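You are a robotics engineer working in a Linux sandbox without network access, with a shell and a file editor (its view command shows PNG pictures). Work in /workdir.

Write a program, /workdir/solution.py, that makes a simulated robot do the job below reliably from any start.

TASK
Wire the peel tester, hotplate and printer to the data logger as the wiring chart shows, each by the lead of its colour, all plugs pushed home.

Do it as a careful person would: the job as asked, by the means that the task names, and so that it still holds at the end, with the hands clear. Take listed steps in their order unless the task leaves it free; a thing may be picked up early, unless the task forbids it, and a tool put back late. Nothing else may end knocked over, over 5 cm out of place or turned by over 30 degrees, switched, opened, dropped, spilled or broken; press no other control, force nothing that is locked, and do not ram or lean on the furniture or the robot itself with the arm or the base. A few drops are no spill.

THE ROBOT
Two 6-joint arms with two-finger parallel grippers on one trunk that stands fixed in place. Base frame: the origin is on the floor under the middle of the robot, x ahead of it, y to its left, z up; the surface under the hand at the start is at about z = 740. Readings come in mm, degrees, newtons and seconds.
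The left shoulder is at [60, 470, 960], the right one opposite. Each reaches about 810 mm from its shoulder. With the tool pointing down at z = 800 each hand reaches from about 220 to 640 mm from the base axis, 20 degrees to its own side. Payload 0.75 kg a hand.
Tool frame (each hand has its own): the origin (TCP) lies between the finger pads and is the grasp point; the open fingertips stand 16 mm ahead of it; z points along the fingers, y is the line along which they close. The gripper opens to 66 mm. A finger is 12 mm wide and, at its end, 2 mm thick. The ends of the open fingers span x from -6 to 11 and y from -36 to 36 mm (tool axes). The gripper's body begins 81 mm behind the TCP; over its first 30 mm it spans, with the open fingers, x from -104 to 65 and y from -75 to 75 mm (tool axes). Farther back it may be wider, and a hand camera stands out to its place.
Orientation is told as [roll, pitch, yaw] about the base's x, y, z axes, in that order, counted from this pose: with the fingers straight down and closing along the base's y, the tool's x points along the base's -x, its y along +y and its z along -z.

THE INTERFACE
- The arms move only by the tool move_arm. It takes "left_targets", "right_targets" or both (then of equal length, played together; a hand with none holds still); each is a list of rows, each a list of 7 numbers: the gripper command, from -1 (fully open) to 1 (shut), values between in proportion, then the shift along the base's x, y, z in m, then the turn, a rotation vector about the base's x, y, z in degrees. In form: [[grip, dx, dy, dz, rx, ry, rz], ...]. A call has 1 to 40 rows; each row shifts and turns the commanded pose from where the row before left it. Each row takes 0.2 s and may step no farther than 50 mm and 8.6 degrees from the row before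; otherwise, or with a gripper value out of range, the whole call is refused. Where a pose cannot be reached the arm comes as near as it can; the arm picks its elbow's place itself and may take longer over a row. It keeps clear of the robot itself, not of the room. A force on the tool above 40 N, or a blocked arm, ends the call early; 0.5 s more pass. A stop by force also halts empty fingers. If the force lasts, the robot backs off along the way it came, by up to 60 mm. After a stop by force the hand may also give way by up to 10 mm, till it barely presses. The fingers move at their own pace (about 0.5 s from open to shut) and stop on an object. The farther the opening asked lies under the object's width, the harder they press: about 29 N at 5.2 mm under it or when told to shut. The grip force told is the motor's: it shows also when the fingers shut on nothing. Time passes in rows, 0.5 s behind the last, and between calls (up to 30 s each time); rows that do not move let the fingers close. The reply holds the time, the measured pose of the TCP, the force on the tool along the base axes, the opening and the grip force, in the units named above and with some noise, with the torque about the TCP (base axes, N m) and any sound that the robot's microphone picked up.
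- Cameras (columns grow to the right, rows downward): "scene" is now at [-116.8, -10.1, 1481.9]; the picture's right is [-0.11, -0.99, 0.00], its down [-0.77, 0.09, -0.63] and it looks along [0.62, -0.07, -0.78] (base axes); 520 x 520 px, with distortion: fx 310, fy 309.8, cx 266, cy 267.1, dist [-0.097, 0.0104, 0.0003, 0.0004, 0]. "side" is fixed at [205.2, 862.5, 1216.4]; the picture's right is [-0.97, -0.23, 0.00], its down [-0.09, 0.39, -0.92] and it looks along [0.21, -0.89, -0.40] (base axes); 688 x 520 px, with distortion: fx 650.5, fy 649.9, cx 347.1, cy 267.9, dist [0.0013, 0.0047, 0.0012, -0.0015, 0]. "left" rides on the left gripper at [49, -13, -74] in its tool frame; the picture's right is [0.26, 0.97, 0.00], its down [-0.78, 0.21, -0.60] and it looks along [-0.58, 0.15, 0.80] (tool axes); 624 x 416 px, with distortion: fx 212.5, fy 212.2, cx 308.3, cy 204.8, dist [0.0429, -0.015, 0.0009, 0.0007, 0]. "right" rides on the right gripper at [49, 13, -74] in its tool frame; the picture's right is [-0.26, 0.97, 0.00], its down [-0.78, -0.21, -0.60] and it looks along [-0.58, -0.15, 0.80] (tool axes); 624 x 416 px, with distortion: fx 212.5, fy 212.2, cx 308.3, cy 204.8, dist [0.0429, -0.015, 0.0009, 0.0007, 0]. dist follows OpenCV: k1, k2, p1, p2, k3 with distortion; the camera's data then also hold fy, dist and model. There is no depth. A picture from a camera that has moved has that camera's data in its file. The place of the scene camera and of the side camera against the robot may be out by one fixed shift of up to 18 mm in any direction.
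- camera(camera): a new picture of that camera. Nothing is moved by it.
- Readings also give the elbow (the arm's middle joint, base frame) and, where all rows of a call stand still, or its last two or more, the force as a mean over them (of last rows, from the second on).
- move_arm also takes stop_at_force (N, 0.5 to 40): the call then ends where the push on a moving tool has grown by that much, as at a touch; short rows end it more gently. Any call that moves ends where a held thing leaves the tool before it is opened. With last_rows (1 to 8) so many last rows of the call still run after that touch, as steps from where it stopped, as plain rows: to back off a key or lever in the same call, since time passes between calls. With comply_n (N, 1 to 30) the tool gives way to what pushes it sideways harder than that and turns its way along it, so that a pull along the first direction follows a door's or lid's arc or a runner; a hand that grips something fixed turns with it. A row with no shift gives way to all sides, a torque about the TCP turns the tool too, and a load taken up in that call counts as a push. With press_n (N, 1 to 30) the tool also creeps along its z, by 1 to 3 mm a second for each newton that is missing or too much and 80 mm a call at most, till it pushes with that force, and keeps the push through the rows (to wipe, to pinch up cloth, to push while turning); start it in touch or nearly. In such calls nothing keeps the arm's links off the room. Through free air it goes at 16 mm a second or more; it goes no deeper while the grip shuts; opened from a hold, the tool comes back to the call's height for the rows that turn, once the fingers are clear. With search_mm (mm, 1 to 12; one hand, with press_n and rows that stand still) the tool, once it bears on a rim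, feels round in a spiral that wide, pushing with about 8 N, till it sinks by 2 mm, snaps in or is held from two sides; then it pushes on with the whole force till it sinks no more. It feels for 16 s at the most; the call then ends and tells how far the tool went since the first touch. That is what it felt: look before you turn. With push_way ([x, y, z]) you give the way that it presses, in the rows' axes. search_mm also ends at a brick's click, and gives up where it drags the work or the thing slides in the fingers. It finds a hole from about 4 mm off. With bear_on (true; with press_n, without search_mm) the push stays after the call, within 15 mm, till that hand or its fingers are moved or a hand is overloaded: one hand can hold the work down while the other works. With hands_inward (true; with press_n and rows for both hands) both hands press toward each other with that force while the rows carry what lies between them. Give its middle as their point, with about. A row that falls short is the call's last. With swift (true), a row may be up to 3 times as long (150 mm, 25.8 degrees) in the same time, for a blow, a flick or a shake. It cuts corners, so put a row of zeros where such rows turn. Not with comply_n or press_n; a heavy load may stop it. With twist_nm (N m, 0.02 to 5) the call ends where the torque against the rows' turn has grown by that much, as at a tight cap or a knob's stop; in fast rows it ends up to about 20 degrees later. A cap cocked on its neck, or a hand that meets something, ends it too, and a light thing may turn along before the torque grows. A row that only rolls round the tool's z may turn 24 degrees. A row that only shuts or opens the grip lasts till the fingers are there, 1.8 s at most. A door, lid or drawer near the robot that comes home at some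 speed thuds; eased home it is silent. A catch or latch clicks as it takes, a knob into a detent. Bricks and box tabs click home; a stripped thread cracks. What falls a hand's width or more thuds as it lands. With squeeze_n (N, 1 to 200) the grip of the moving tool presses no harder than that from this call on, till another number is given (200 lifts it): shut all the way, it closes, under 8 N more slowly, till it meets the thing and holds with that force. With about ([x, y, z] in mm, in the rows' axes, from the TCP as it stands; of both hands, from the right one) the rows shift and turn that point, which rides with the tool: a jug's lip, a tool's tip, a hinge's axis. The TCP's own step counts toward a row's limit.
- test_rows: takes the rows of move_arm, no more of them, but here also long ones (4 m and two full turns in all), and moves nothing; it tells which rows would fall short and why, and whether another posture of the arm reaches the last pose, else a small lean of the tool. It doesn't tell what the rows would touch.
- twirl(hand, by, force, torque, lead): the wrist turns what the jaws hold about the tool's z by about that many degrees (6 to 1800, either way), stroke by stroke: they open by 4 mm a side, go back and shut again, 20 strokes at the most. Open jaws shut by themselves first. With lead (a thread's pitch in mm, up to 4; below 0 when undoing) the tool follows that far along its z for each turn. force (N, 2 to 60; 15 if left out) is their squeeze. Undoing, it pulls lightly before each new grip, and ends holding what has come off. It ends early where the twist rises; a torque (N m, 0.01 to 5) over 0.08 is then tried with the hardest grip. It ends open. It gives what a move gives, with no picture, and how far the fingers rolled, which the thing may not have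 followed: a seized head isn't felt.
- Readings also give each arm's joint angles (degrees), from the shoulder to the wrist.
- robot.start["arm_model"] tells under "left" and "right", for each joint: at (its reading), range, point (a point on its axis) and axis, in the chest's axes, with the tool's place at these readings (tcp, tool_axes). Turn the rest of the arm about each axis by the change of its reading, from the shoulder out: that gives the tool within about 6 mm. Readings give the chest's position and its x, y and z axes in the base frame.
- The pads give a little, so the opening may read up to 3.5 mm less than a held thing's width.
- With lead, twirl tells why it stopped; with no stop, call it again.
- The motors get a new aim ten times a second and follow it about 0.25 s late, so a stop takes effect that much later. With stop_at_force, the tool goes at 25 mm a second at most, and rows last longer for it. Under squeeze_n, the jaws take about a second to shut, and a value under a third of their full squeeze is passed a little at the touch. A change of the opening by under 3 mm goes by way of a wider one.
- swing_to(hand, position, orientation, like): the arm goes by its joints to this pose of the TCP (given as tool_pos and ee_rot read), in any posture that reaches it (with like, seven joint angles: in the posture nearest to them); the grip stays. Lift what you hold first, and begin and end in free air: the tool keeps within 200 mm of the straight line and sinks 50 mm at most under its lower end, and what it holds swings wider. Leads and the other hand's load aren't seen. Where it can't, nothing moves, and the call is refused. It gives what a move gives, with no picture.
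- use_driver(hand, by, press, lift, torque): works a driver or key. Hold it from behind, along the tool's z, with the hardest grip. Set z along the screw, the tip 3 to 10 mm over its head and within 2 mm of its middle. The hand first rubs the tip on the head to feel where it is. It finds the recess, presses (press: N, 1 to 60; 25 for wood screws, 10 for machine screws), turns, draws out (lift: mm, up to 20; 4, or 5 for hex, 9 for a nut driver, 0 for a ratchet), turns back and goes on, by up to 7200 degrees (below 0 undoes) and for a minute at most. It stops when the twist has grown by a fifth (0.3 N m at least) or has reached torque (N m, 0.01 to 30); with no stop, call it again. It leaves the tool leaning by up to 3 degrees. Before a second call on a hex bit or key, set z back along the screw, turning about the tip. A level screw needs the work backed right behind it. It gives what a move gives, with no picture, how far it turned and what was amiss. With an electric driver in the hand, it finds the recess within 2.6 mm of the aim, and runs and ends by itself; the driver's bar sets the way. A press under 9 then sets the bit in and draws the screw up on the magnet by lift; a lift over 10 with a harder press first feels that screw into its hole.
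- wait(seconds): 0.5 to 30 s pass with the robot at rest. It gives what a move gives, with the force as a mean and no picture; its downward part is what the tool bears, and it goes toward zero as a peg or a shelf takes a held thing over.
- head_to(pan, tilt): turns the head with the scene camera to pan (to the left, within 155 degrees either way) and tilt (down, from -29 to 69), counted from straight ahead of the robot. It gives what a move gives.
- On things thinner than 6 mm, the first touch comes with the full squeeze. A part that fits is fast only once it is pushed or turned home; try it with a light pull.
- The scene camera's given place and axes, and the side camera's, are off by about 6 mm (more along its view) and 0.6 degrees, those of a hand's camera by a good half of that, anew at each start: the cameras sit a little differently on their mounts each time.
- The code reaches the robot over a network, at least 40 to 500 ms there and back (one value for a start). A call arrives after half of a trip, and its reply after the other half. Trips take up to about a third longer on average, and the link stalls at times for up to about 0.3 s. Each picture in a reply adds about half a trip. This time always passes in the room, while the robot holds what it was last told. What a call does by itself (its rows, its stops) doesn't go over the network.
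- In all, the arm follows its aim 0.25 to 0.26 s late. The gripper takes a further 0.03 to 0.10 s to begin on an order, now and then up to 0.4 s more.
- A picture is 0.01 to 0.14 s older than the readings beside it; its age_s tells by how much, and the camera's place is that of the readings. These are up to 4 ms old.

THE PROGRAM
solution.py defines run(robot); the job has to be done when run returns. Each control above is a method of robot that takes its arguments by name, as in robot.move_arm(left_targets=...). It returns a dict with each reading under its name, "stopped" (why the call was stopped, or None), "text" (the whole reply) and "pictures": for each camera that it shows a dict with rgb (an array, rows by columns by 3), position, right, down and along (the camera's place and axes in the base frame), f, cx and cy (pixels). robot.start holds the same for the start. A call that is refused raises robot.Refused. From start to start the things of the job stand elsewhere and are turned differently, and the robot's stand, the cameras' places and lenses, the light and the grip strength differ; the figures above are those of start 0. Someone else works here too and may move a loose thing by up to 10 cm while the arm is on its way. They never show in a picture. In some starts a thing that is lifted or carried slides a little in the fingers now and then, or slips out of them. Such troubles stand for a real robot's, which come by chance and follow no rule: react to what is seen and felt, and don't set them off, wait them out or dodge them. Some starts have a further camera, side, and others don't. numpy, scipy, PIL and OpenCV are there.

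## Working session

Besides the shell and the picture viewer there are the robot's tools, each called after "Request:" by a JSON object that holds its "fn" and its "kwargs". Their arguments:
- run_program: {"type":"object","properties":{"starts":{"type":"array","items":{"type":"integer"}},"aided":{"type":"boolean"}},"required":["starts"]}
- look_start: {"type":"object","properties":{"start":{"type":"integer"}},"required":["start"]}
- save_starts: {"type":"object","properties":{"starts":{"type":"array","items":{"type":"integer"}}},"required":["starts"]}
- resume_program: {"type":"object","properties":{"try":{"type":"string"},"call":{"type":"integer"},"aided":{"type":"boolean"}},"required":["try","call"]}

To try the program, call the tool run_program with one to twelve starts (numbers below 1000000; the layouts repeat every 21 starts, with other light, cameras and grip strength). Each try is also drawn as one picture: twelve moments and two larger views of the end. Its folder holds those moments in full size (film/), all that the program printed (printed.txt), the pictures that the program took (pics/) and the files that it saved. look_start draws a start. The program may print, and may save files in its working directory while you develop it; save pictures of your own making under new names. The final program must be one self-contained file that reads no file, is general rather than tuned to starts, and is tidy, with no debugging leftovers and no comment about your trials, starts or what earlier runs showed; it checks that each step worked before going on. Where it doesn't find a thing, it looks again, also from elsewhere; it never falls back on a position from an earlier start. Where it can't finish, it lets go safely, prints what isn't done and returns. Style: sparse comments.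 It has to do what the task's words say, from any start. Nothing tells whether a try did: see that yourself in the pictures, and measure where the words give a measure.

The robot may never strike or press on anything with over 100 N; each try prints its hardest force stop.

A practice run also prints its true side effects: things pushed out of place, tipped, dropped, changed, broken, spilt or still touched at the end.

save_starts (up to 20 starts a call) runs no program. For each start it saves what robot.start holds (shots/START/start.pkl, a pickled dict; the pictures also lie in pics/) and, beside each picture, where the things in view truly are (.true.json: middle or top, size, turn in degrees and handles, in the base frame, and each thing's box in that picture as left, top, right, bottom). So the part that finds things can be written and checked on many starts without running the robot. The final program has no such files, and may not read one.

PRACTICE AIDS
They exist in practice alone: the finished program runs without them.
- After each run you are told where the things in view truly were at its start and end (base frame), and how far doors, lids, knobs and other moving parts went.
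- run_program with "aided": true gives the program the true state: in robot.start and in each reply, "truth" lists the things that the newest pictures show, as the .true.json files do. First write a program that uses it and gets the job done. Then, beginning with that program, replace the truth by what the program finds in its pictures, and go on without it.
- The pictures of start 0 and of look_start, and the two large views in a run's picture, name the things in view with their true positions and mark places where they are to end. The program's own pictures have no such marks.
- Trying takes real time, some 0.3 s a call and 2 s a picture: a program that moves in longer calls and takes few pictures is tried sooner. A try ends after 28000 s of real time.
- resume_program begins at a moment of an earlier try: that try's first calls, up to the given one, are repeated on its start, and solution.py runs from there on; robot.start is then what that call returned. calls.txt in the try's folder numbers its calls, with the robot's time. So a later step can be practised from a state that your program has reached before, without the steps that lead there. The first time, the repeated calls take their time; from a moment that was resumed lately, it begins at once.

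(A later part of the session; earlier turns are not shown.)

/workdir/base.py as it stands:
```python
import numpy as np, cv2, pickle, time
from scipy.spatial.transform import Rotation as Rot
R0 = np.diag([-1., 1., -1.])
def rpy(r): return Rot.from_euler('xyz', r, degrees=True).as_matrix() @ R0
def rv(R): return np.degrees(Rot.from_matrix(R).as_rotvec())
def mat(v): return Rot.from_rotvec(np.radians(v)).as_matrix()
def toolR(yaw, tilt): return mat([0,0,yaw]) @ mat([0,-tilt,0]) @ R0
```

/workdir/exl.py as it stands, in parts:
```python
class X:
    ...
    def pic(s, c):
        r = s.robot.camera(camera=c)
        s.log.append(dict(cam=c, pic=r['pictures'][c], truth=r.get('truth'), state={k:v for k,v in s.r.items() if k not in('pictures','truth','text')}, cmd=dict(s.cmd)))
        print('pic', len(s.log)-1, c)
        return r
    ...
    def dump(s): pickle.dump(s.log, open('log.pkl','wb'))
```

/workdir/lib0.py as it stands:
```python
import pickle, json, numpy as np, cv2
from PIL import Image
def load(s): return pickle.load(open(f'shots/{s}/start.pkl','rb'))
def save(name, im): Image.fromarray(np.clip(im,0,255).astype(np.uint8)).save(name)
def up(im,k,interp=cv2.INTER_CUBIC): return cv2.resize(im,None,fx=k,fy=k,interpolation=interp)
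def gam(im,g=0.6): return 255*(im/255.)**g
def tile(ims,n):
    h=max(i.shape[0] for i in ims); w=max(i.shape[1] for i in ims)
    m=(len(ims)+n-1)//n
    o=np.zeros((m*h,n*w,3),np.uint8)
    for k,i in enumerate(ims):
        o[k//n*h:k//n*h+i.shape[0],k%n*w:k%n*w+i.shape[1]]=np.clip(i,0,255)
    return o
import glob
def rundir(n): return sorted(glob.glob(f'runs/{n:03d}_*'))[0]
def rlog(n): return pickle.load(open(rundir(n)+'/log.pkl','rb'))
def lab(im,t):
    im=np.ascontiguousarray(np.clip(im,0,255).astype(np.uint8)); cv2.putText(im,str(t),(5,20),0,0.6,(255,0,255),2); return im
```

```bash
cd /workdir; cat > kin.py <<'E'
from base import *
J6=[0,1,3,4,5,6]
class Kin:
    def __init__(s, start, h):
        m = start['arm_model'][h]
        C = np.array(start['chest axes']).T; c = np.array(start['chest position'])
        s.q0 = np.array(m['at'])[J6]; s.lim=np.array(m['range'])[J6]
        s.pt = np.array(m['point'])[J6] @ C.T + c
        ax = np.array(m['axis'])[J6] @ C.T; s.ax = ax/np.linalg.norm(ax,axis=1)[:,None]
        s.p0 = C @ np.array(m['tcp']) + c
        s.R0 = Rot.from_matrix(C @ np.array(m['tool_axes']).T).as_matrix()
    def fk(s, q, jac=False):
        R = np.eye(3); t = np.zeros(3); A=[]; P=[]
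        for a, p, d in zip(s.ax, s.pt, np.radians(q - s.q0)):
            A.append(R@a); P.append(R@p+t)
            Q = cv2.Rodrigues(a*d)[0]
            t = t + R@(p - Q@p); R = R@Q
        p = R@s.p0+t; Rt = R@s.R0
        if not jac: return p, Rt
        A=np.array(A); P=np.array(P)
        return p, Rt, np.vstack([np.radians(np.cross(A, p-P)).T, A.T])
    def ik(s, p, R, q):
        q=np.array(q,float)
        for _ in range(60):
            pp, RR, J = s.fk(q, True)
            e = np.r_[p-pp, 3*rv(R@RR.T)]; J[3:]*=3
            if np.abs(e).max()<0.01: break
            d = np.linalg.solve(J.T@J+1e-3*np.eye(6), J.T@e)
            q += d*min(1, 20/np.abs(d).max())
        return q, np.abs(e).max()
E
python3 -c "
from lib0 import *
from kin import *
np.set_printoptions(precision=2,suppress=True,linewidth=200)
for run,s in (('005_start0',0),('005_start21',21)):
    L=pickle.load(open(f'runs/{run}/log.pkl','rb')); S=load(s)
    K={h:Kin(S,h) for h in ('left','right')}
    for i,l in enumerate(L):
        if run.endswith('21') and i>20: break
        h=l['cam']; q=np.array(l['state'][h+'_joint angles'])[J6]
        p,R=K[h].fk(q); qc,e=K[h].ik(*l['cmd'][h],q)
        qm,e=K[h].ik(np.array(l['state'][h+'_tool_pos']),rpy(l['state'][h+'_ee_rot']),q)
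        print(i,h[0],qc.round(1) if i<35 else (qc-q35).round(2),'q-qc',qm-qc,'fk',np.linalg.norm(p-l['state'][h+'_tool_pos']).round(1) if i<35 else '')
        if i==34:q35=qc
"
```

```text
0 l [  28.2   21.7  132.7 -137.9   36.7  159.9] q-qc [-0.41 -1.61  1.12 -1.5  -1.1   0.37] fk 0.5
1 l [  37.5   24.9  125.5 -122.    37.5  150.3] q-qc [-0.58 -1.66  1.4  -1.34 -1.15  0.16] fk 0.6
2 l [  44.9   29.1  116.3 -107.8   39.   140.3] q-qc [-0.41 -1.44  1.45 -1.18 -0.99  0.18] fk 0.8
3 l [ 52.5  36.2 101.1 -91.7  42.3 126.9] q-qc [-0.32 -1.18  1.38 -0.95 -0.97 -0.02] fk 0.4
4 l [ 57.5  44.2  84.5 -79.7  46.6 115. ] q-qc [-0.23 -1.07  1.96 -1.17 -1.11  0.52] fk 0.5
5 l [ 61.   53.1  66.1 -70.5  51.9 103.8] q-qc [-0.09 -1.24  2.46 -1.1  -1.3   0.58] fk 0.1
6 l [ 63.4  64.1  43.5 -62.7  58.5  92. ] q-qc [ 0.09 -1.61  3.54 -1.13 -1.49  1.05] fk 0.5
7 l [ 55.6  39.6  80.5 -34.1  47.4  76.3] q-qc [ 0.07  0.59  0.83 -0.48 -0.72  0.18] fk 0.9
8 l [ 55.8  46.4  68.4 -22.1  63.7  90.4] q-qc [ 0.16 -0.93  1.35 -0.53 -0.3   0.06] fk 0.8
9 l [ 52.   38.   84.7 -13.9  40.2  36.2] q-qc [ 0.12  0.56  0.71  0.35 -0.2  -0.25] fk 0.4
10 l [46.4 54.4 52.2  0.  73.4 46.4] q-qc [-0.03 -1.42  2.55  0.15 -1.27 -0.48] fk 0.5
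11 l [ 59.8  27.9  82.4 -14.5  62.8  65.7] q-qc [-0.07  0.69  0.07 -0.1  -0.02 -0.33] fk 0.6
12 l [ 38.1  18.9 118.6 -46.2  25.3  77.5] q-qc [-0.18 -0.52  0.64  2.05 -0.19 -2.59] fk 0.8
13 l [ 39.8  23.9 111.  -28.8  39.9  86.2] q-qc [ 0.   -1.39  1.57 -0.55 -0.41  0.11] fk 1.1
14 l [ 32.7  19.4 119.2  -7.1  21.7  13.7] q-qc [-0.34 -0.12  0.38  2.63  0.55 -2.75] fk 0.1
15 l [29.4 32.1 95.4  0.  52.6 29.4] q-qc [-0.15 -1.22  1.47  0.9  -0.41 -1.  ] fk 0.5
16 l [ 42.7   2.6 120.5 -13.9  46.7  51.3] q-qc [-0.69  0.18 -0.29  0.98 -0.1  -1.85] fk 0.3
17 r [  21.    20.2  136.3 -149.4   36.6  166.1] q-qc [ 0.07 -0.95  0.61 -0.37 -0.07  0.07] fk 0.1
18 r [  31.5   22.7  130.5 -132.5   36.9  156.8] q-qc [-0.09 -0.61  1.   -0.95  0.01  0.67] fk 0.4
19 r [  41.4   26.9  121.2 -114.7   38.1  145.4] q-qc [-0.15 -0.57  1.14 -1.24 -0.12  0.79] fk 0.7
20 r [ 49.   32.4 109.2 -99.4  40.4 133.7] q-qc [-0.03 -0.57  1.57 -1.56 -0.09  1.27] fk 0.3
21 r [ 55.5  40.5  92.2 -84.7  44.6 120.2] q-qc [ 0.08 -0.53  1.54 -1.25 -0.16  1.01] fk 0.3
22 r [ 59.9  49.8  72.9 -73.5  49.9 107.8] q-qc [ 0.02 -0.39  1.77 -1.41 -0.37  1.2 ] fk 0.3
23 r [ 62.5  59.   54.1 -66.   55.4  97.4] q-qc [ 0.22 -0.72  2.61 -1.46 -0.69  1.53] fk 0.3
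24 r [ 55.6  39.5  80.5 -34.1  47.3  76.3] q-qc [ 0.19  1.06  0.86 -0.79 -0.57  0.72] fk 0.5
25 r [ 52.   37.9  84.8 -13.9  40.2  36.2] q-qc [ 0.27  0.86  1.1  -0.22 -0.83  0.34] fk 0.3
26 r [ 55.8  46.4  68.4 -22.1  63.6  90.4] q-qc [ 0.24 -0.63  1.65 -0.75 -0.52  0.72] fk 0.5
27 r [46.4 54.4 52.3  0.  73.3 46.4] q-qc [ 0.13 -0.77  1.87 -0.59 -1.09  0.51] fk 0.5
28 r [ 59.8  27.9  82.4 -14.5  62.8  65.7] q-qc [ 0.09  1.4  -0.14 -0.21  0.08 -0.03] fk 0.4
29 r [ 38.1  18.9 118.6 -46.2  25.3  77.5] q-qc [-0.01  0.34  0.82 -0.59 -0.33  0.45] fk 0.4
30 r [ 32.6  19.4 119.2  -7.1  21.7  13.7] q-qc [-0.15 -0.41  0.97  1.67 -0.41 -1.86] fk 0.5
31 r [ 39.8  23.9 111.  -28.8  39.9  86.3] q-qc [ 0.01 -0.95  1.39 -0.73 -0.4   0.71] fk 0.5
32 r [29.4 32.1 95.4  0.  52.6 29.3] q-qc [ 0.05 -1.16  1.84  0.4  -0.74 -0.19] fk 0.5
33 r [ 42.7   2.6 120.5 -13.9  46.7  51.3] q-qc [-0.07  0.2  -0.02  0.21  0.24 -0.08] fk 0.2
34 l [ 50.7  48.9  69.1 -25.8  48.5  65.6] q-qc [-0.3  -1.21  2.47 -0.05 -1.14 -0.28] fk 0.3
35 l [-0.17  0.25 -0.5   0.13  0.16 -0.32] q-qc [-0.11 -1.29  2.51 -0.07 -1.29 -0.21] fk 
36 l [-0.33  0.5  -1.    0.27  0.32 -0.64] q-qc [-0.06 -1.31  2.47  0.01 -1.3  -0.23] fk 
37 l [-0.5   0.75 -1.51  0.4   0.49 -0.96] q-qc [ 0.   -1.33  2.59  0.02 -1.47 -0.15] fk 
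38 l [-0.66  1.01 -2.03  0.54  0.66 -1.28] q-qc [-0.04 -1.28  2.4   0.09 -1.35 -0.27] fk 
39 l [-0.5   0.75 -1.51  0.4   0.49 -0.96] q-qc [-0.19 -0.96  1.79  0.21 -1.11 -0.5 ] fk 
40 l [-0.33  0.5  -1.    0.27  0.32 -0.64] q-qc [-0.33 -0.66  1.53  0.21 -0.95 -0.34] fk 
41 l [-0.17  0.25 -0.5   0.13  0.16 -0.32] q-qc [-0.33 -0.43  1.49  0.17 -0.94 -0.35] fk 
42 l [ 0.  0. -0.  0.  0. -0.] q-qc [-0.38 -0.11  1.26  0.36 -0.9  -0.58] fk 
43 l [ 0.17 -0.25  0.49 -0.13 -0.16  0.32] q-qc [-0.37  0.05  1.44  0.19 -0.93 -0.44] fk 
44 l [ 0.34 -0.49  0.98 -0.27 -0.31  0.64] q-qc [-0.33  0.29  1.78  0.14 -1.03 -0.37] fk 
45 l [ 0.51 -0.73  1.46 -0.4  -0.46  0.96] q-qc [-0.36  0.38  1.7   0.27 -1.01 -0.47] fk 
46 l [ 0.34 -0.49  0.98 -0.27 -0.31  0.64] q-qc [-0.17  0.07  2.3   0.01 -1.27 -0.13] fk 
47 l [ 0.17 -0.25  0.49 -0.13 -0.16  0.32] q-qc [-0.01 -0.17  2.38  0.01 -1.28 -0.22] fk 
48 l [ 0. -0.  0. -0. -0.  0.] q-qc [ 0.11 -0.44  2.72 -0.1  -1.42 -0.01] fk 
49 l [-0.14 -0.3   0.6  -0.08 -0.32  0.03] q-qc [ 0.08 -0.12  2.03  0.02 -1.06 -0.15] fk 
50 l [-0.28 -0.6   1.2  -0.17 -0.64  0.06] q-qc [ 0.04  0.13  1.58  0.05 -1.04 -0.08] fk 
51 l [-0.41 -0.89  1.78 -0.25 -0.96  0.08] q-qc [ 0.09  0.38  1.49  0.18 -1.03 -0.18] fk 
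52 l [-0.55 -1.18  2.37 -0.34 -1.28  0.11] q-qc [ 0.05  0.58  1.56  0.21 -1.02 -0.15] fk 
53 l [-0.41 -0.89  1.78 -0.25 -0.96  0.08] q-qc [-0.09  0.27  2.14  0.14 -1.32 -0.14] fk 
54 l [-0.28 -0.6   1.2  -0.17 -0.64  0.06] q-qc [-0.23 -0.11  2.4   0.01 -1.4  -0.12] fk 
55 l [-0.14 -0.3   0.6  -0.08 -0.32  0.03] q-qc [-0.35 -0.39  2.38 -0.05 -1.32 -0.18] fk 
56 l [-0. -0.  0. -0. -0.  0.] q-qc [-0.31 -0.71  2.55 -0.   -1.39 -0.23] fk 
57 l [ 0.14  0.3  -0.61  0.08  0.33 -0.03] q-qc [-0.26 -1.06  2.58 -0.13 -1.4  -0.02] fk 
58 l [ 0.27  0.61 -1.22  0.17  0.66 -0.06] q-qc [-0.16 -1.34  2.5  -0.14 -1.31 -0.04] fk 
59 l [ 0.41  0.92 -1.85  0.25  0.99 -0.1 ] q-qc [-0.26 -1.46  2.77 -0.11 -1.57 -0.1 ] fk 
60 l [ 0.27  0.61 -1.22  0.17  0.66 -0.06] q-qc [-0.13 -1.13  2.09 -0.01 -1.21 -0.15] fk 
61 l [ 0.14  0.3  -0.61  0.08  0.33 -0.03] q-qc [ 0.02 -0.77  1.76  0.03 -1.08 -0.14] fk 
62 l [ 0.  0. -0.  0.  0. -0.] q-qc [ 0.17 -0.41  1.36  0.1  -0.89 -0.14] fk 
63 l [ 0.   -0.21 -0.02  0.09  0.2  -0.13] q-qc [ 0.12 -0.23  1.46  0.   -1.16 -0.05] fk 
64 l [ 0.   -0.41 -0.04  0.17  0.41 -0.26] q-qc [ 0.07 -0.07  1.45  0.13 -1.13 -0.3 ] fk 
65 l [ 0.   -0.62 -0.06  0.26  0.61 -0.39] q-qc [ 0.1   0.11  1.51 -0.02 -1.25 -0.11] fk 
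66 l [ 0.   -0.82 -0.09  0.34  0.82 -0.52] q-qc [ 0.03  0.25  1.67  0.04 -1.31 -0.2 ] fk 
67 l [ 0.   -0.62 -0.06  0.26  0.61 -0.39] q-qc [ 0.03  0.02  1.67  0.12 -1.11 -0.33] fk 
68 l [ 0.   -0.41 -0.04  0.17  0.41 -0.26] q-qc [ 0.03 -0.2   1.65  0.21 -0.89 -0.47] fk 
69 l [ 0.   -0.21 -0.02  0.09  0.2  -0.13] q-qc [ 0.03 -0.37  1.69  0.21 -0.92 -0.33] fk 
70 l [ 0.  0. -0.  0.  0. -0.] q-qc [ 0.02 -0.58  1.67  0.27 -0.9  -0.36] fk 
71 l [-0.    0.21  0.02 -0.09 -0.2   0.13] q-qc [ 0.04 -0.79  1.67  0.22 -0.75 -0.37] fk 
72 l [-0.    0.42  0.03 -0.17 -0.4   0.26] q-qc [ 0.02 -1.    1.71  0.16 -0.87 -0.4 ] fk 
73 l [-0.    0.63  0.04 -0.26 -0.6   0.39] q-qc [ 0.   -1.22  1.78  0.19 -0.92 -0.4 ] fk 
74 l [-0.    0.42  0.03 -0.17 -0.4   0.26] q-qc [ 0.   -1.02  1.84  0.08 -1.16 -0.24] fk 
75 l [-0.    0.21  0.02 -0.09 -0.2   0.13] q-qc [-0.02 -0.8   1.83  0.13 -1.31 -0.23] fk 
76 l [ 0.  0. -0.  0.  0. -0.] q-qc [ 0.02 -0.55  1.73 -0.02 -1.07 -0.14] fk 
0 l [  28.2   21.8  132.7 -138.    36.8  160. ] q-qc [-0.33 -1.26  1.   -0.77 -0.94  0.14] fk 0.1
1 l [  37.5   25.   125.5 -122.1   37.5  150.4] q-qc [-0.44 -0.96  0.89 -1.06 -0.88  0.36] fk 0.3
2 l [  44.9   29.1  116.3 -107.9   39.   140.4] q-qc [-0.18 -0.77  0.9  -0.74 -0.65  0.13] fk 0.3
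3 l [ 52.5  36.3 101.1 -91.7  42.3 127. ] q-qc [-0.24 -0.64  1.25 -1.2  -0.76  0.58] fk 0.3
4 l [ 57.5  44.2  84.5 -79.7  46.6 115. ] q-qc [-0.14 -0.45  1.37 -1.07 -0.9   0.69] fk 0.7
5 l [ 61.   53.1  66.1 -70.5  51.8 103.9] q-qc [-0.09 -0.47  1.5  -0.86 -0.98  0.45] fk 0.2
6 l [ 63.4  64.2  43.5 -62.8  58.4  92. ] q-qc [-0.08 -0.82  2.32 -0.76 -1.29  0.59] fk 0.3
7 l [ 55.6  39.6  80.5 -34.1  47.3  76.3] q-qc [-0.17  1.07  0.6  -0.52 -0.78  0.2 ] fk 0.5
8 l [ 55.8  46.4  68.4 -22.1  63.6  90.4] q-qc [ 0.11 -0.4   0.95 -0.66 -0.24  0.12] fk 0.3
9 l [ 52.   38.   84.7 -13.9  40.2  36.2] q-qc [-0.03  0.98  0.4   0.59 -0.31 -0.84] fk 0.4
10 l [46.4 54.4 52.3  0.  73.3 46.4] q-qc [-0.03 -1.37  2.85  0.22 -1.69 -0.5 ] fk 0.4
11 l [ 59.8  27.9  82.4 -14.5  62.8  65.7] q-qc [ 0.03  0.91  0.06  0.11 -0.21 -0.29] fk 0.6
12 l [ 38.1  19.  118.6 -46.3  25.3  77.6] q-qc [-0.21  0.1   0.54  0.21 -0.44 -0.53] fk 0.7
13 l [ 39.9  24.  111.  -28.8  39.9  86.3] q-qc [ 0.05 -0.96  1.01 -0.67  0.07  0.11] fk 0.3
14 l [ 32.7  19.5 119.2  -7.1  21.7  13.7] q-qc [-0.28  0.26  0.32  2.36 -0.06 -2.44] fk 0.6
15 l [29.4 32.1 95.4  0.  52.5 29.4] q-qc [ 0.04 -0.89  1.19  0.45 -0.27 -0.84] fk 0.8
16 l [ 42.7   2.6 120.5 -13.9  46.6  51.3] q-qc [-0.38 -0.24  0.33  0.54 -0.43 -0.82] fk 0.6
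17 r [  21.    20.2  136.3 -149.4   36.6  166.1] q-qc [-0.45 -0.92  0.79 -1.74 -0.47  0.96] fk 0.2
18 r [  31.5   22.7  130.5 -132.5   36.9  156.9] q-qc [-0.34 -0.66  1.15 -1.71 -0.19  1.03] fk 0.3
19 r [  41.4   26.9  121.1 -114.8   38.1  145.4] q-qc [-0.1  -0.76  1.45 -1.58 -0.27  0.99] fk 0.2
20 r [ 49.   32.4 109.2 -99.5  40.4 133.7] q-qc [ 0.13 -0.53  1.6  -1.57 -0.17  1.31] fk 0.5
```

```bash
cd /workdir; python3 -c "
from lib0 import *
L=pickle.load(open('runs/005_start21/log.pkl','rb'))
save('v/a.png',tile([lab(gam(L[i]['pic']['rgb'][::-1,::-1][166:],.7),i) for i in [0,1,2,3,4,5,6,17,18,19,20,21,22,23]],3))
"
```

```text
(no output)
```

View /workdir/v/a.png

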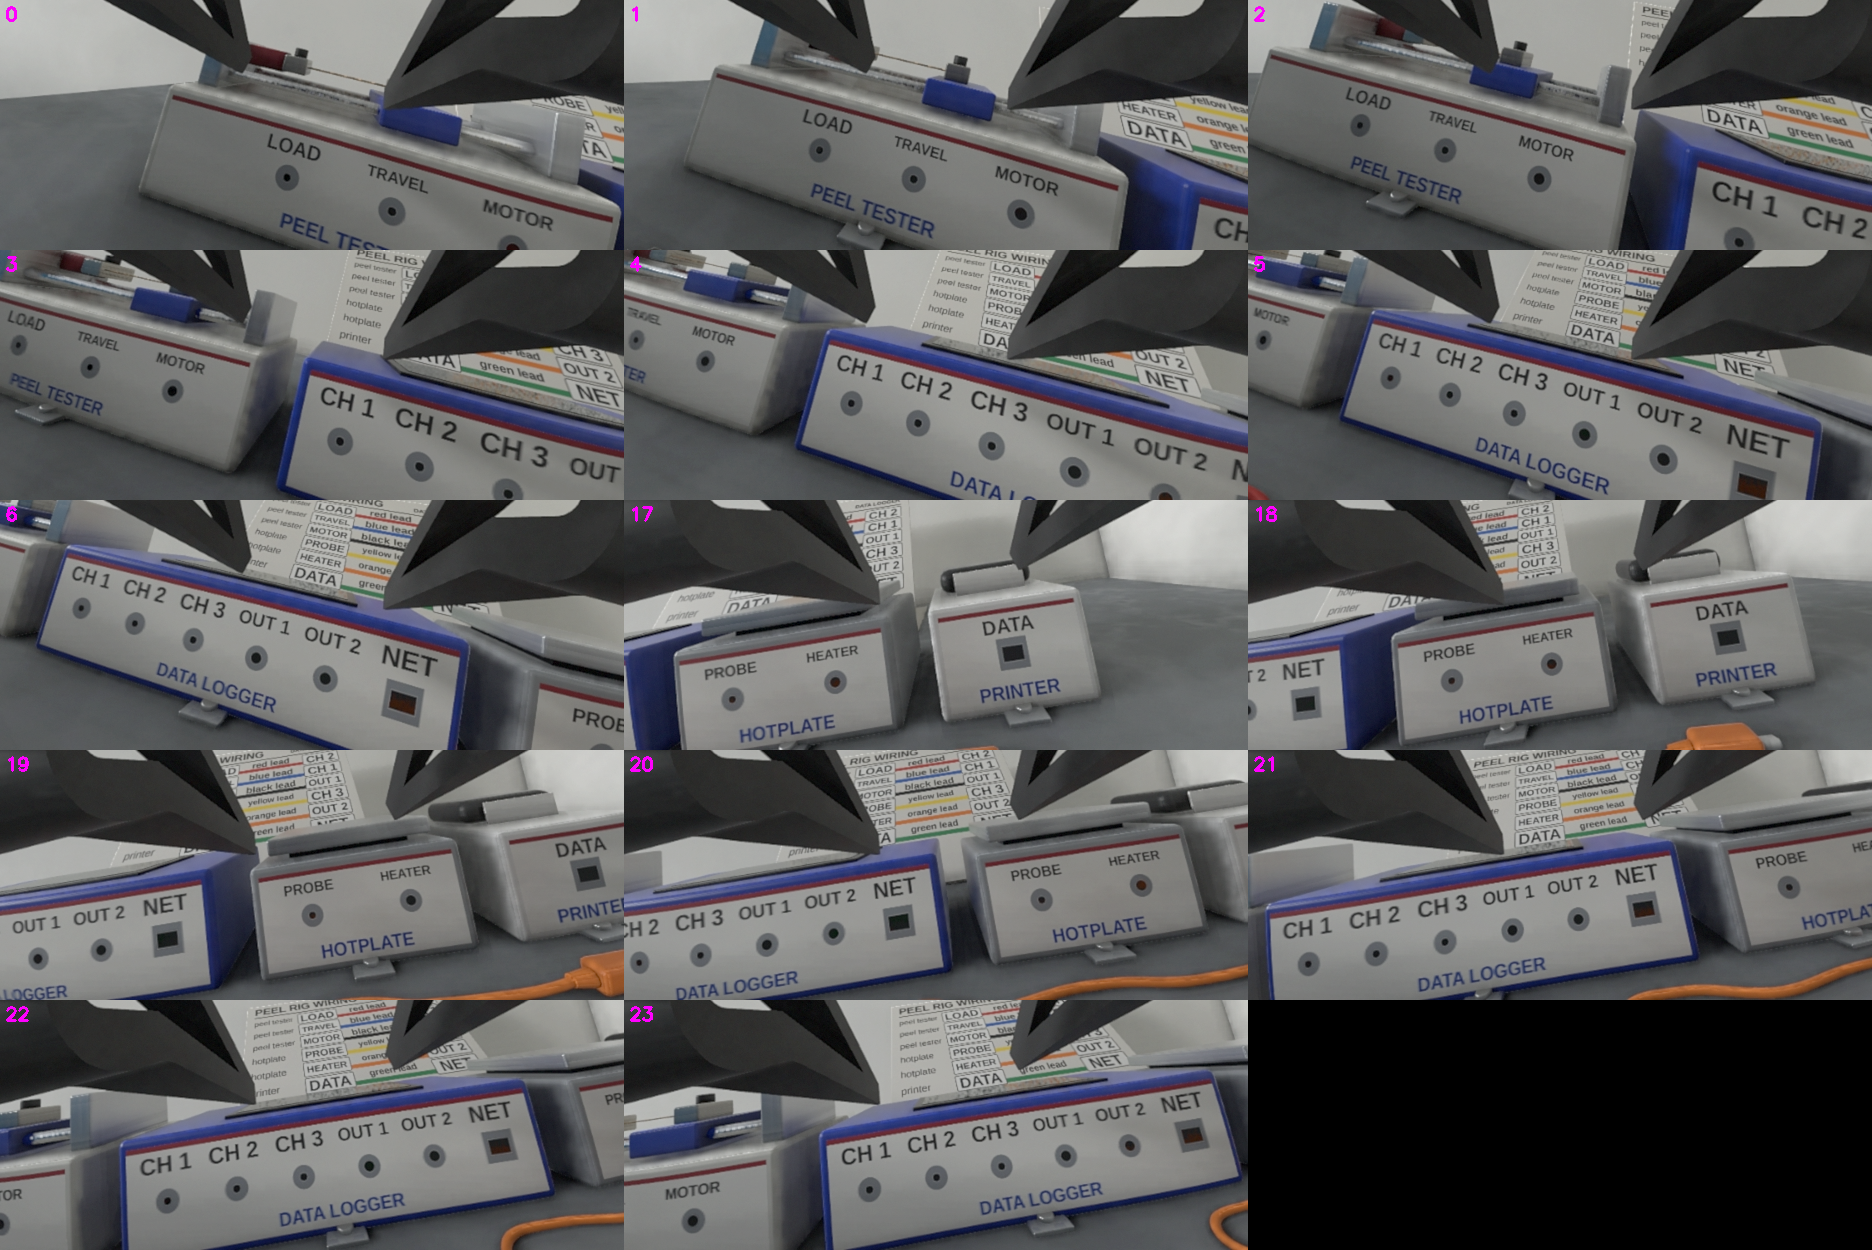

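```bash
cd /workdir; cat > cam.py <<'E'
from base import *
class Cam:
    def __init__(s, pic, R=None, p=None):
        s.rgb = pic['rgb']; s.pic=pic
        s.R = Rot.from_matrix(np.array([pic['right'], pic['down'], pic['along']]).T).as_matrix() if R is None else R
        s.p = np.array(pic['position'], float) if p is None else p
        s.K = np.array([[pic['f'],0,pic['cx']],[0,pic.get('fy',pic['f']),pic['cy']],[0,0,1.]])
        s.D = np.array(pic.get('dist',np.zeros(5)), float)
    def pix(s, c):
        z = np.maximum(c[...,2], 1e-3); x = c[...,0]/z; y = c[...,1]/z
        r2 = np.minimum(x*x+y*y, 4); k1,k2,p1,p2,k3 = s.D
        f = 1+r2*(k1+r2*(k2+r2*k3))
        return np.stack([s.K[0,0]*(x*f+2*p1*x*y+p2*(r2+2*x*x))+s.K[0,2], s.K[1,1]*(y*f+p1*(r2+2*y*y)+2*p2*x*y)+s.K[1,2]],-1)
    def project(s, P): return s.pix((np.asarray(P)-s.p)@s.R)
    def norm(s, uv):
        uv=np.asarray(uv,float)
        n=cv2.undistortPointsIter(uv.reshape(-1,1,2), s.K, s.D, None, None, (3,30,1e-8)).reshape(uv.shape)
        return np.concatenate([n,np.ones(uv.shape[:-1]+(1,))],-1)
    def ray(s, uv): return s.norm(uv)@s.R.T
    def hit(s, uv, o, n):
        d=s.ray(uv); return s.p+d*(((np.asarray(o)-s.p)@n)/(d@n))[...,None]
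    def sample(s, P, im=None, interp=cv2.INTER_LINEAR):
        uv=s.project(P).astype(np.float32)
        return cv2.remap(s.rgb if im is None else im, uv[...,0], uv[...,1], interp, borderMode=cv2.BORDER_CONSTANT)
E
cat > bp.py <<'E'
from lib0 import *
from cam import *
from scipy.optimize import least_squares
np.set_printoptions(precision=2,suppress=True,linewidth=200)
L=pickle.load(open('runs/005_start21/log.pkl','rb'))
order=[0,1,2,3,4,5,6,17,18,19,20,21,22,23]
def uv(i,x,y):
    k=order.index(i); return [623-(x-624*(k%3)), 415-(y-250*(k//3)+166)]
obs={
'logger':{22:dict(a=(167,1201),b=(237,1188),c=(303,1176),d=(369,1166),e=(434,1156),f=(499,1145),L=(129,1151),R=(517,1088)),
 23:dict(a=(869,1189),b=(936,1177),c=(1001,1166),d=(1066,1155),e=(1129,1145),f=(1192,1135),L=(830,1138),R=(1206,1079)),
 21:dict(a=(1308,963),b=(1376,953),c=(1445,941),d=(1512,930),e=(1578,919),f=(1644,908),L=(1274,911),R=(1666,850)),
 6:dict(a=(81,608),b=(135,623),c=(193,639),d=(256,657),e=(325,678),f=(402,701),L=(67,556),R=(459,655)),
 5:dict(a=(1390,378),b=(1450,395),c=(1514,413),d=(1584,434),e=(1663,459),f=(1752,485),L=(1374,322),R=(1813,437))},
'peel':{1:dict(a=(819,150),b=(913,179),c=(1020,213),L=(716,74),R=(1119,188)),
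 2:dict(a=(1360,125),b=(1444,150),c=(1539,178),L=(1267,59),R=(1627,157)),
 0:dict(a=(287,177),b=(392,212),L=(171,96),R=(613,218))},
'hot':{17:dict(a=(732,699),b=(835,682),L=(680,658),R=(881,623)),
 18:dict(a=(1451,680),b=(1551,664),L=(1398,643),R=(1591,608)),
 19:dict(a=(312,915),b=(411,900),L=(261,878),R=(449,847)),
 20:dict(a=(1041,899),b=(1141,885),L=(989,863),R=(1175,833))},
'printer':{17:dict(a=(1013,652),L=(940,615),R=(1072,593),B=(982,701),C=(1060,691)),
 18:dict(a=(1728,637),L=(1651,604),R=(1780,582),B=(1698,684),C=(1776,675))}}
init={}
for dev,O in obs.items():
    names=sorted({n for o in O.values() for n in o})
    P={}
    for n in names:
        A=np.zeros((3,3));b=np.zeros(3)
        for i,o in O.items():
            if n in o:
                c=Cam(L[i]['pic']); d=c.ray(uv(i,*o[n])); d/=np.linalg.norm(d); M=np.eye(3)-np.outer(d,d); A+=M;b+=M@c.p
        P[n]=np.linalg.solve(A,b)
    ids=list(O)
    def res(x):
        Q=x[:2*len(names)].reshape(-1,2); o=x[2*len(names):2*len(names)+6]; C=x[2*len(names)+6:].reshape(-1,6)
        Rp=mat(o[3:]); W=o[:3]+np.c_[0*Q[:,0],-Q[:,0],Q[:,1]]@Rp.T
        r=[]
        for i,c in zip(ids,C):
            cam=Cam(L[i]['pic']); cam.p=cam.p+c[:3]; cam.R=mat(c[3:])@cam.R
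            for n,p in O[i].items(): r+=list((cam.project(W[names.index(n)])-uv(i,*p))/0.7)
            r+=list(c[:3]/4)+list(c[3:]/3)
        r+=list(Q[names.index('a')]*10)+[10*(Q[names.index('L'),1]-Q[names.index('R'),1])]
        return np.array(r)
    x0=np.r_[np.array([[P['a'][1]-P[n][1],P[n][2]-P['a'][2]] for n in names]).ravel(),P['a'],0,0,0,np.zeros(6*len(ids))]
    s=least_squares(res,x0); x=s.x
    Q=x[:2*len(names)].reshape(-1,2); o=x[2*len(names):2*len(names)+6]; C=x[2*len(names)+6:].reshape(-1,6)
    print(dev,s.cost,dict(zip(names,Q.round(1).tolist())),o); print(C)
    init[dev]={}
    for i,c in zip(ids,C):
        cam=Cam(L[i]['pic']); Rp=mat(o[3:])
        init[dev][i]=(Rp.T@mat(c[3:])@cam.R, Rp.T@(cam.p+c[:3]-o[:3]))
pickle.dump(init,open('init.pkl','wb'))
ims=[]
for dev in init:
    for i,(R,p) in list(init[dev].items())[:2]:
        u,v=np.meshgrid(np.arange(-80,200,1/3),np.arange(40,-40,-1/3))
        ims.append(gam(Cam(L[i]['pic'],R,p).sample(np.stack([0*u,-u,v],-1),interp=cv2.INTER_CUBIC),.7))
save('v/a.png',tile(ims,2))
E
python3 bp.py
```

```text
logger 59.28245486698092 {'L': [-17.5, 27.8], 'R': [201.9, 27.8], 'a': [-0.0, -0.0], 'b': [35.2, -0.2], 'c': [70.8, -0.2], 'd': [107.2, -0.5], 'e': [144.3, -0.8], 'f': [182.3, -0.7]} [519.79  72.89 780.07   2.51   0.92  -1.68]
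[[ -5.53   5.68  -1.34  -1.53  -2.3    2.43]
 [ -2.1   -1.95  -1.99  -1.92  -3.64   1.49]
 [-10.12  14.47  -5.19  -1.63  -2.05   3.62]
 [  6.96  -6.28   3.63   2.18   4.05  -2.05]
 [ 10.8  -11.92   4.88   1.93   3.91  -2.62]]
peel 6.113216316928218 {'L': [-70.0, 24.5], 'R': [162.1, 24.5], 'a': [-0.0, 0.0], 'b': [55.3, -1.4], 'c': [115.3, -2.1]} [513.75 334.85 777.37   3.58  -1.75   6.5 ]
[[-2.59  1.39 -4.18  1.37 -1.95  0.69]
 [-0.73 -0.19  5.31  1.44  1.91  1.65]
 [ 3.32 -1.2  -1.13  1.01  0.02  0.  ]]
hot 6.352760726507749 {'L': [-30.4, 28.6], 'R': [96.2, 28.6], 'a': [-0.0, -0.0], 'b': [64.6, -0.4]} [ 546.38 -234.6   773.2     1.08    2.19  -10.27]
[[-0.64  1.05 -3.93 -1.09  2.46  1.05]
 [-1.07 -1.26  1.43 -0.9   2.02 -0.07]
 [ 1.89 -0.24  0.79 -1.55 -0.96 -0.35]
 [-0.18  0.45  1.71 -1.58 -3.58  0.78]]
printer 3.388387993065631 {'B': [-23.1, -22.5], 'C': [18.6, -22.6], 'L': [-37.1, 25.8], 'R': [37.7, 25.8], 'a': [0.0, 0.0]} [ 516.5  -402.53  776.32    1.63    5.62  -14.29]
[[ 1.19  0.06 -0.6   0.16  1.64  0.03]
 [-1.19 -0.06  0.6  -0.5  -1.67 -0.72]]
```

View /workdir/v/a.png

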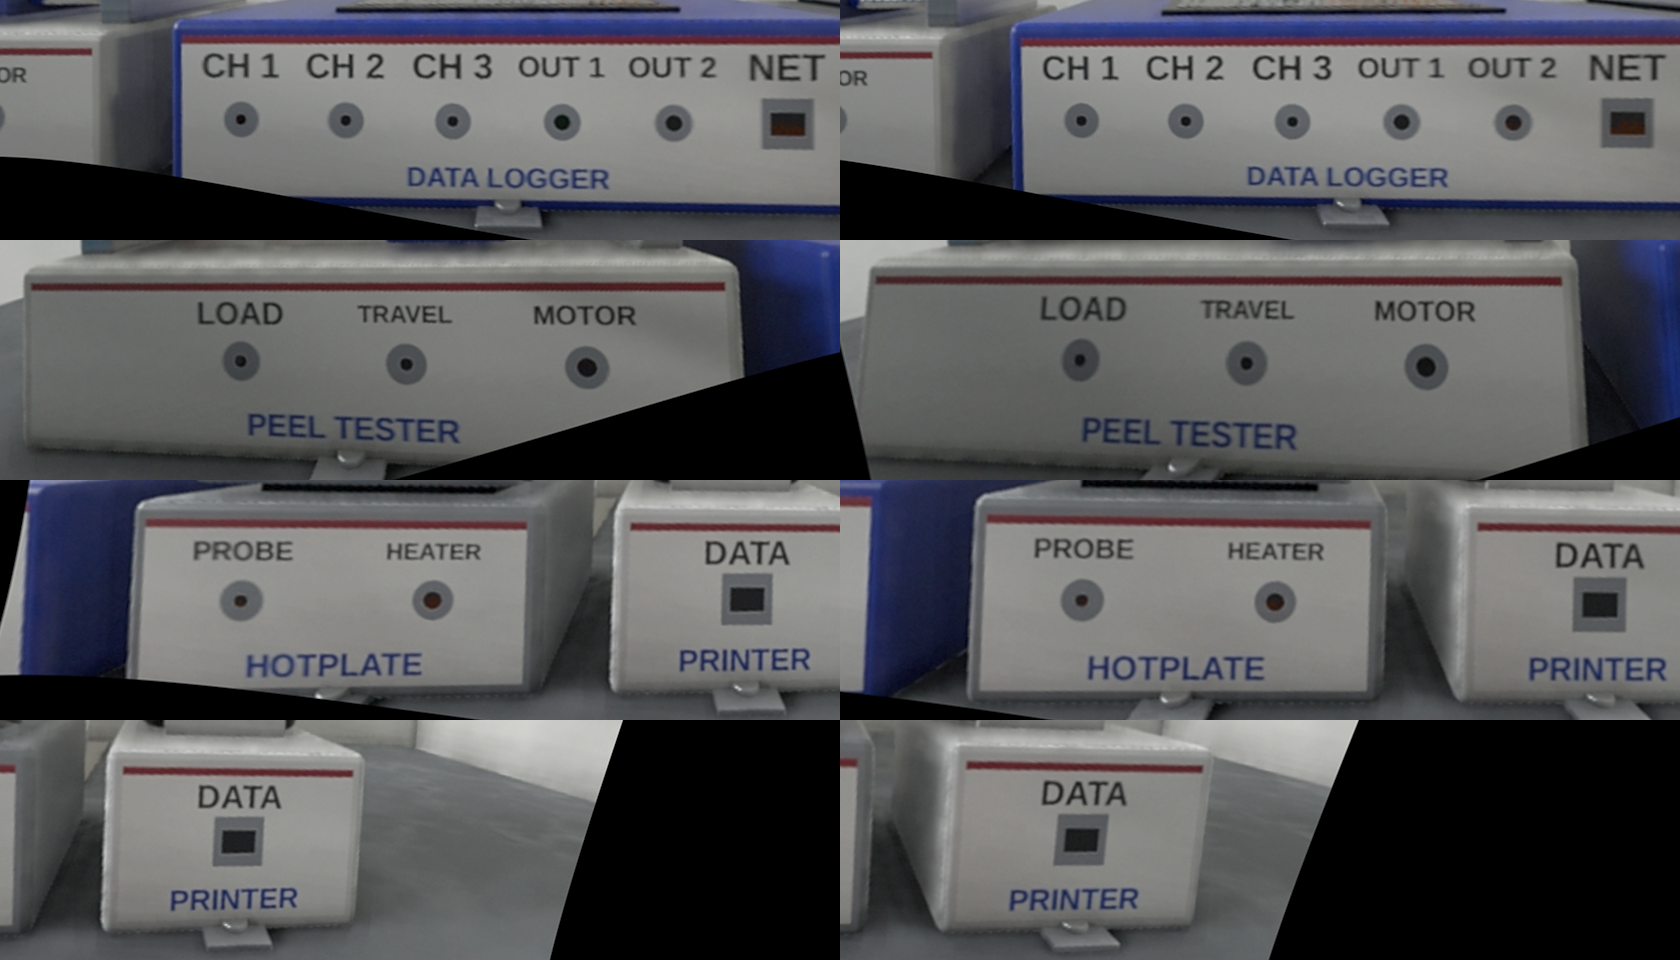

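```bash
cd /workdir; cat > bp2.py <<'E'
from lib0 import *
from cam import *
from scipy.optimize import least_squares
np.set_printoptions(precision=2,suppress=True,linewidth=200)
Ls={r:pickle.load(open(f'runs/005_start{r}/log.pkl','rb')) for r in (21,0)}
init=pickle.load(open('init.pkl','rb'))
ext={'logger':(-22,206),'peel':(-74,166),'hot':(-34,100),'printer':(-41,41)}
ref={'logger':22,'peel':1,'hot':19,'printer':17}
org={'logger':([519.79,72.89,780.07],[2.51,0.92,-1.68]),'peel':([513.75,334.85,777.37],[3.58,-1.75,6.5]),'hot':([546.38,-234.6,773.2],[1.08,2.19,-10.27]),'printer':([516.5,-402.53,776.32],[1.63,5.62,-14.29])}
K=3
def grid(u0,u1,v0,v1):
    u,v=np.meshgrid(np.arange(u0,u1,1/K),np.arange(v1,v0,-1/K)); return np.stack([0*u,-u,v],-1)
def fmask(h):
    ims=np.array([l['pic']['rgb'].mean(2) for l in Ls[21] if l['cam']==h])
    return cv2.erode((ims.max(0)>100).astype(np.uint8),np.ones((7,7)))
FM={h:np.maximum(fmask(h),(np.arange(416)<130)[:,None].astype(np.uint8)) for h in ('left','right')}
def gray(l): return l['pic']['rgb'].astype(np.float32)[...,:2].mean(2)
def ink(g): 
    bg=cv2.GaussianBlur(cv2.morphologyEx(cv2.GaussianBlur(g,(0,0),1),cv2.MORPH_CLOSE,np.ones((K*20,K*20))),(0,0),10)
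    return g/(bg+1)
def peak(s):
    _,m,_,(x,y)=cv2.minMaxLoc(s)
    if not(0<x<s.shape[1]-1 and 0<y<s.shape[0]-1): return -1,x,y
    f=lambda a,b,c:(a-c)/(2*(a-2*b+c)-1e-9)
    return m,x+f(*s[y,x-1:x+2]),y+f(*s[y-1:y+2,x])
out={}
for dev in ext:
    u0,u1=ext[dev]; G=grid(u0,u1,-32,34); M=25*K; G2=grid(u0-25,u1+25,-57,59)
    poses={}
    l=Ls[21][ref[dev]]; T=ink(Cam(l['pic'],*init[dev][ref[dev]]).sample(G,gray(l),cv2.INTER_CUBIC))
    o,w=org[dev]; Rp=mat(w)
    for r in Ls:
        for i,l in enumerate(Ls[r][:35]):
            c=Cam(l['pic'])
            if r==21 and i in init[dev]: poses[r,i]=init[dev][i]
            elif i in init[dev]: poses[r,i]=init[dev][i]
            else: poses[r,i]=(Rp.T@c.R,Rp.T@(c.p-o))
    for it in range(6):
        hs=7*K
        cs=[]
        ev=cv2.cornerMinEigenVal(cv2.GaussianBlur(T,(0,0),1.5),2*hs-8)
        for y in (12*K+hs//2,34*K,54*K-2):
            for x in range(hs+8*K,T.shape[1]-hs-7*K,6*K):
                if ev[y,x]>0.12*np.percentile(ev,99): cs.append((x,y))
        obs={}
        for key,(R,p) in poses.items():
            l=Ls[key[0]][key[1]]; c=Cam(l['pic'],R,p)
            I=c.sample(G2,gray(l),cv2.INTER_CUBIC); ok=c.sample(G2,FM[l['cam']],cv2.INTER_NEAREST)*(((G2-p)@R)[...,2]>30)
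            m=M if it==0 else 4*K
            if it==0 and key[1] not in init[dev]:
                s=cv2.matchTemplate(np.where(ok>0,ink(I)-0.9,0).astype(np.float32),(T-T.mean())[8*K:-8*K,5*K:-5*K],cv2.TM_CCORR); _,dx,dy=peak(s); dx=int(dx-M-5*K); dy=int(dy-M-8*K); 
            else: dx=dy=0
            m=(8 if it<2 else 3)*K
            o2=[]
            for j,(x,y) in enumerate(cs):
                X,Y=x+M+dx,y+M+dy
                if min(X,Y)-hs-m<0: continue
                W=I[Y-hs-m:Y+hs+m+1,X-hs-m:X+hs+m+1]
                if W.shape!=(2*(hs+m)+1,)*2: continue
                s,px,py=peak(cv2.matchTemplate(W,T[y-hs:y+hs+1,x-hs:x+hs+1],cv2.TM_CCOEFF_NORMED))
                a,b=int(X+px-m),int(Y+py-m)
                if s>0.8 and ok[b-hs:b+hs,a-hs:a+hs].all():
                    P=G2[0,0]+np.array([0,-(X+px-m),-(Y+py-m)])/K
                    o2.append((j,c.project(P)))
            if len(o2)>=7 and len({cs[j][1] for j,_ in o2})==3: obs[key]=(np.array([j for j,_ in o2]),np.array([p for _,p in o2]))
        Q0=np.array([G[y,x] for x,y in cs]); keys=list(obs)
        def warp(h):
            u,v=-Q0[:,1],Q0[:,2]; d=1+h[2]*u/1000+h[3]*v/1000
            return np.c_[0*u,-(u+h[1]*v/100)/d,(v*(1+h[0]/100))/d]
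        def res(x):
            Q=warp(x[:4]); r=[]
            for k,c in zip(keys,x[4:].reshape(-1,6)):
                R,p=poses[k]; j,uv=obs[k]
                r.append((cams[k].pix((Q[j]-p-c[:3])@(mat(c[3:])@R))-uv).ravel()/0.2); r.append(c/30)
            return np.concatenate(r)
        cams={k:Cam(Ls[k[0]][k[1]]['pic']) for k in keys}
        s=least_squares(res,np.zeros(4+6*len(keys)),loss='soft_l1',max_nfev=30)
        acc=0;wt=0
        for k,c in zip(keys,s.x[4:].reshape(-1,6)):
            R,p=poses[k]; poses[k]=(mat(c[3:])@R,p+c[:3]); l=Ls[k[0]][k[1]]; cam=Cam(l['pic'],*poses[k])
            if k[1] in init[dev]:
                ok=cv2.erode(cam.sample(G,FM[l['cam']],cv2.INTER_NEAREST),np.ones((9,9))); z=((G-cam.p)@cam.R)[...,2]
                w_=ok*(100/z)**4*(k[0]==21 or 0.5); acc=acc+w_*ink(cam.sample(G,gray(l),cv2.INTER_LANCZOS4)); wt=wt+w_
        T=(acc/(wt+1e-9)).astype(np.float32)
        print(dev,it,len(keys),s.x[:4],np.median(np.abs(s.fun))*0.2)
    out[dev]=dict(T=T,G=G,poses={k:poses[k] for k in keys})
pickle.dump(out,open('panels0.pkl','wb'))
save('v/a.png',tile([up(np.repeat(out[d]['T'][...,None]*230,3,2),2) for d in out],1))
E
time python3 bp2.py
```

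```text
logger 0 23 [ 3.32  0.5  -0.09  0.12] 0.14343581019986118
logger 1 22 [-4.96  0.11  0.38 -0.21] 0.04479512699873567
logger 2 22 [-0.06 -0.08  0.01 -0.01] 0.025568369085391396
logger 3 22 [-0.03 -0.1   0.   -0.01] 0.02600093633905942
logger 4 22 [-0.01 -0.09  0.   -0.01] 0.02616054464874651
logger 5 22 [-0.01 -0.09  0.   -0.01] 0.02614750491227369
peel 0 18 [0.59 0.9  0.23 0.05] 0.09713692119444772
peel 1 18 [-3.83  1.4   0.35 -0.22] 0.0479248168419133
peel 2 16 [-2.18  0.75  0.2  -0.12] 0.03149047836700447
peel 3 16 [-0.53  0.    0.04 -0.05] 0.020153971269962767
peel 4 16 [-0.17 -0.09  0.01 -0.03] 0.020224220539461157
peel 5 16 [-0.04 -0.15  0.01 -0.02] 0.02120136004347728
hot 0 15 [ 0.73 -0.97 -0.19  0.06] 0.05818614990053561
hot 1 15 [ 1.11 -0.81 -0.12  0.07] 0.020429206491954233
hot 2 15 [-0.02 -0.08 -0.   -0.02] 0.017262622974982378
hot 3 15 [-0.05 -0.05  0.   -0.02] 0.01689996512958203
hot 4 15 [-0.06 -0.05  0.   -0.02] 0.017015879266097045
hot 5 15 [-0.05 -0.05  0.   -0.02] 0.01709708509984864Traceback (most recent call last):
  File "/workdir/bp2.py", line 84, in <module>
    T=(acc/(wt+1e-9)).astype(np.float32)
      ^^^^^^^^^^^^^^^^^^^^^^
AttributeError: 'float' object has no attribute 'astype'

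real	2m48.852s
user	2m49.779s
sys	0m26.160s
```

View /workdir/v/a.png

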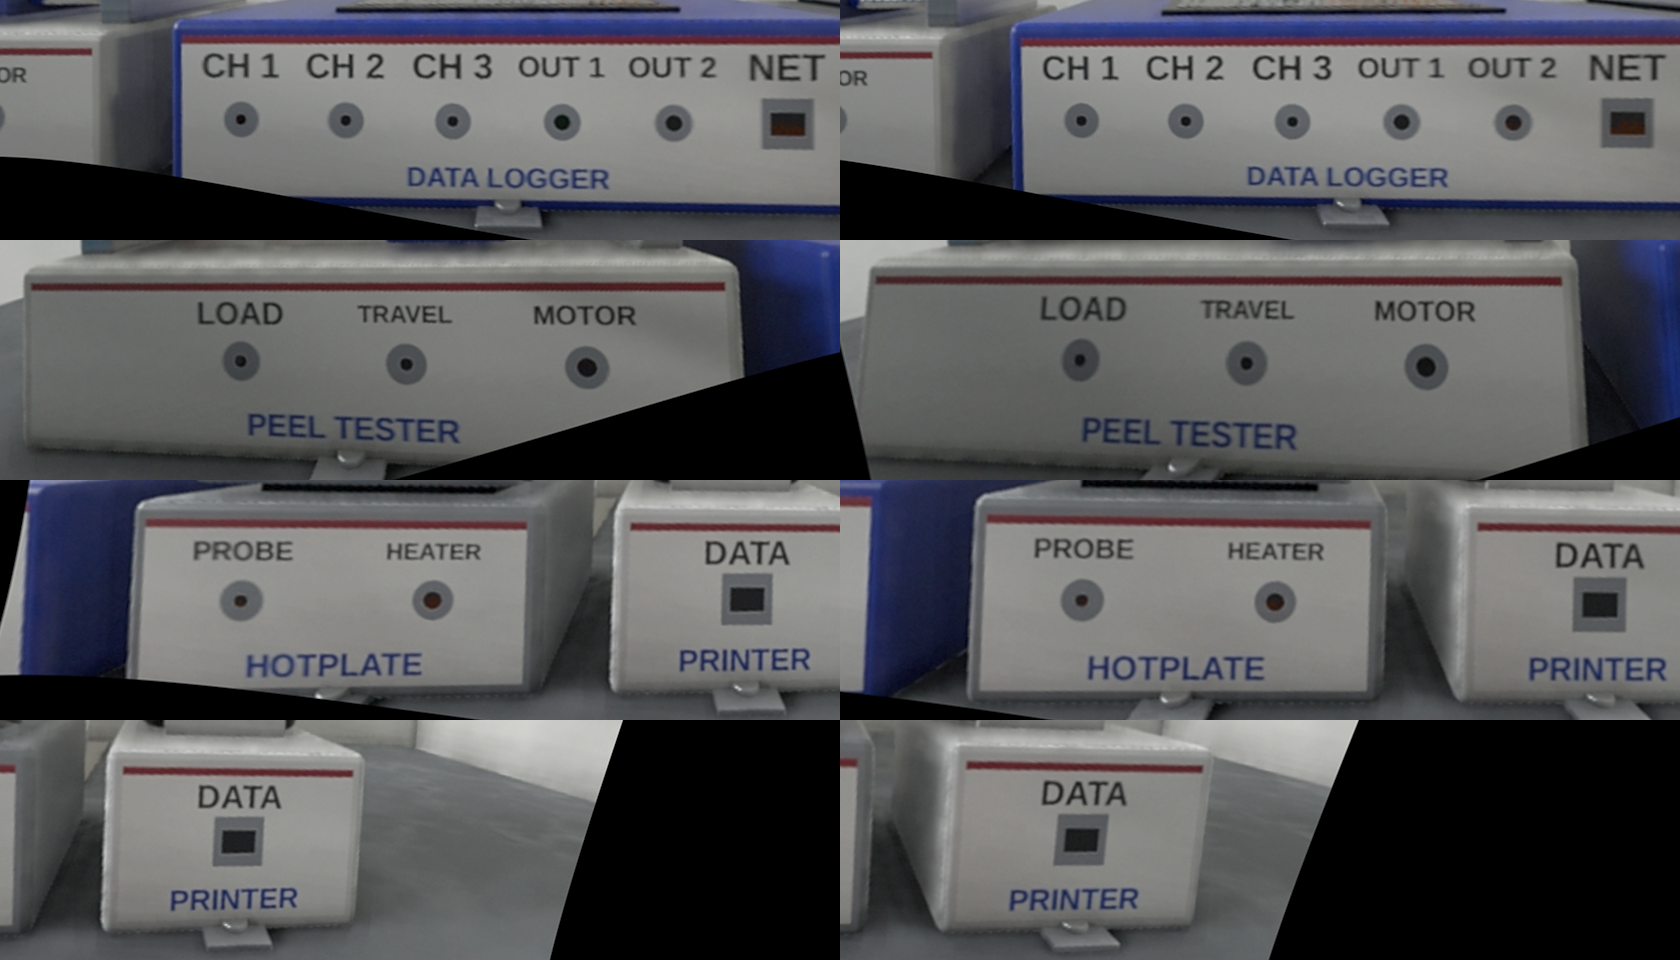

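```bash
cd /workdir; sed -i 's/range(hs+8\*K,T.shape\[1\]-hs-7\*K,6\*K)/range(hs+8*K,T.shape[1]-hs-7*K,(3 if dev=="printer" else 6)*K)/; s/if len(o2)>=7 and len({cs\[j\]\[1\] for j,_ in o2})==3/if len(o2)>=7 and len({cs[j][1] for j,_ in o2})>=(2 if dev=="printer" else 3)/' bp2.py; export OMP_NUM_THREADS=1 OPENBLAS_NUM_THREADS=1; time python3 bp2.py | grep -E " 5 |printer"
```

```text
logger 5 23 [-0.01 -0.1   0.   -0.01] 0.026027478784442337
peel 5 16 [-0.04 -0.15  0.01 -0.02] 0.021271164845984458
hot 5 15 [-0.05 -0.05  0.   -0.02] 0.0171858255092161
printer 0 8 [ 2.82  3.58 -0.01 -0.49] 0.057396161751256614
printer 1 8 [ 1.   -4.03 -0.46  0.37] 0.019426362445372547
printer 2 8 [-0.14 -1.96 -0.24  0.08] 0.012601204608876204
printer 3 8 [-0.04 -0.89 -0.1   0.02] 0.010434440904106168
printer 4 8 [-0.21 -0.44 -0.05 -0.03] 0.009324575184550099
printer 5 8 [ 0.14 -0.18 -0.    0.  ] 0.00931524949381668
real	3m1.079s
user	2m41.600s
sys	0m24.051s
```

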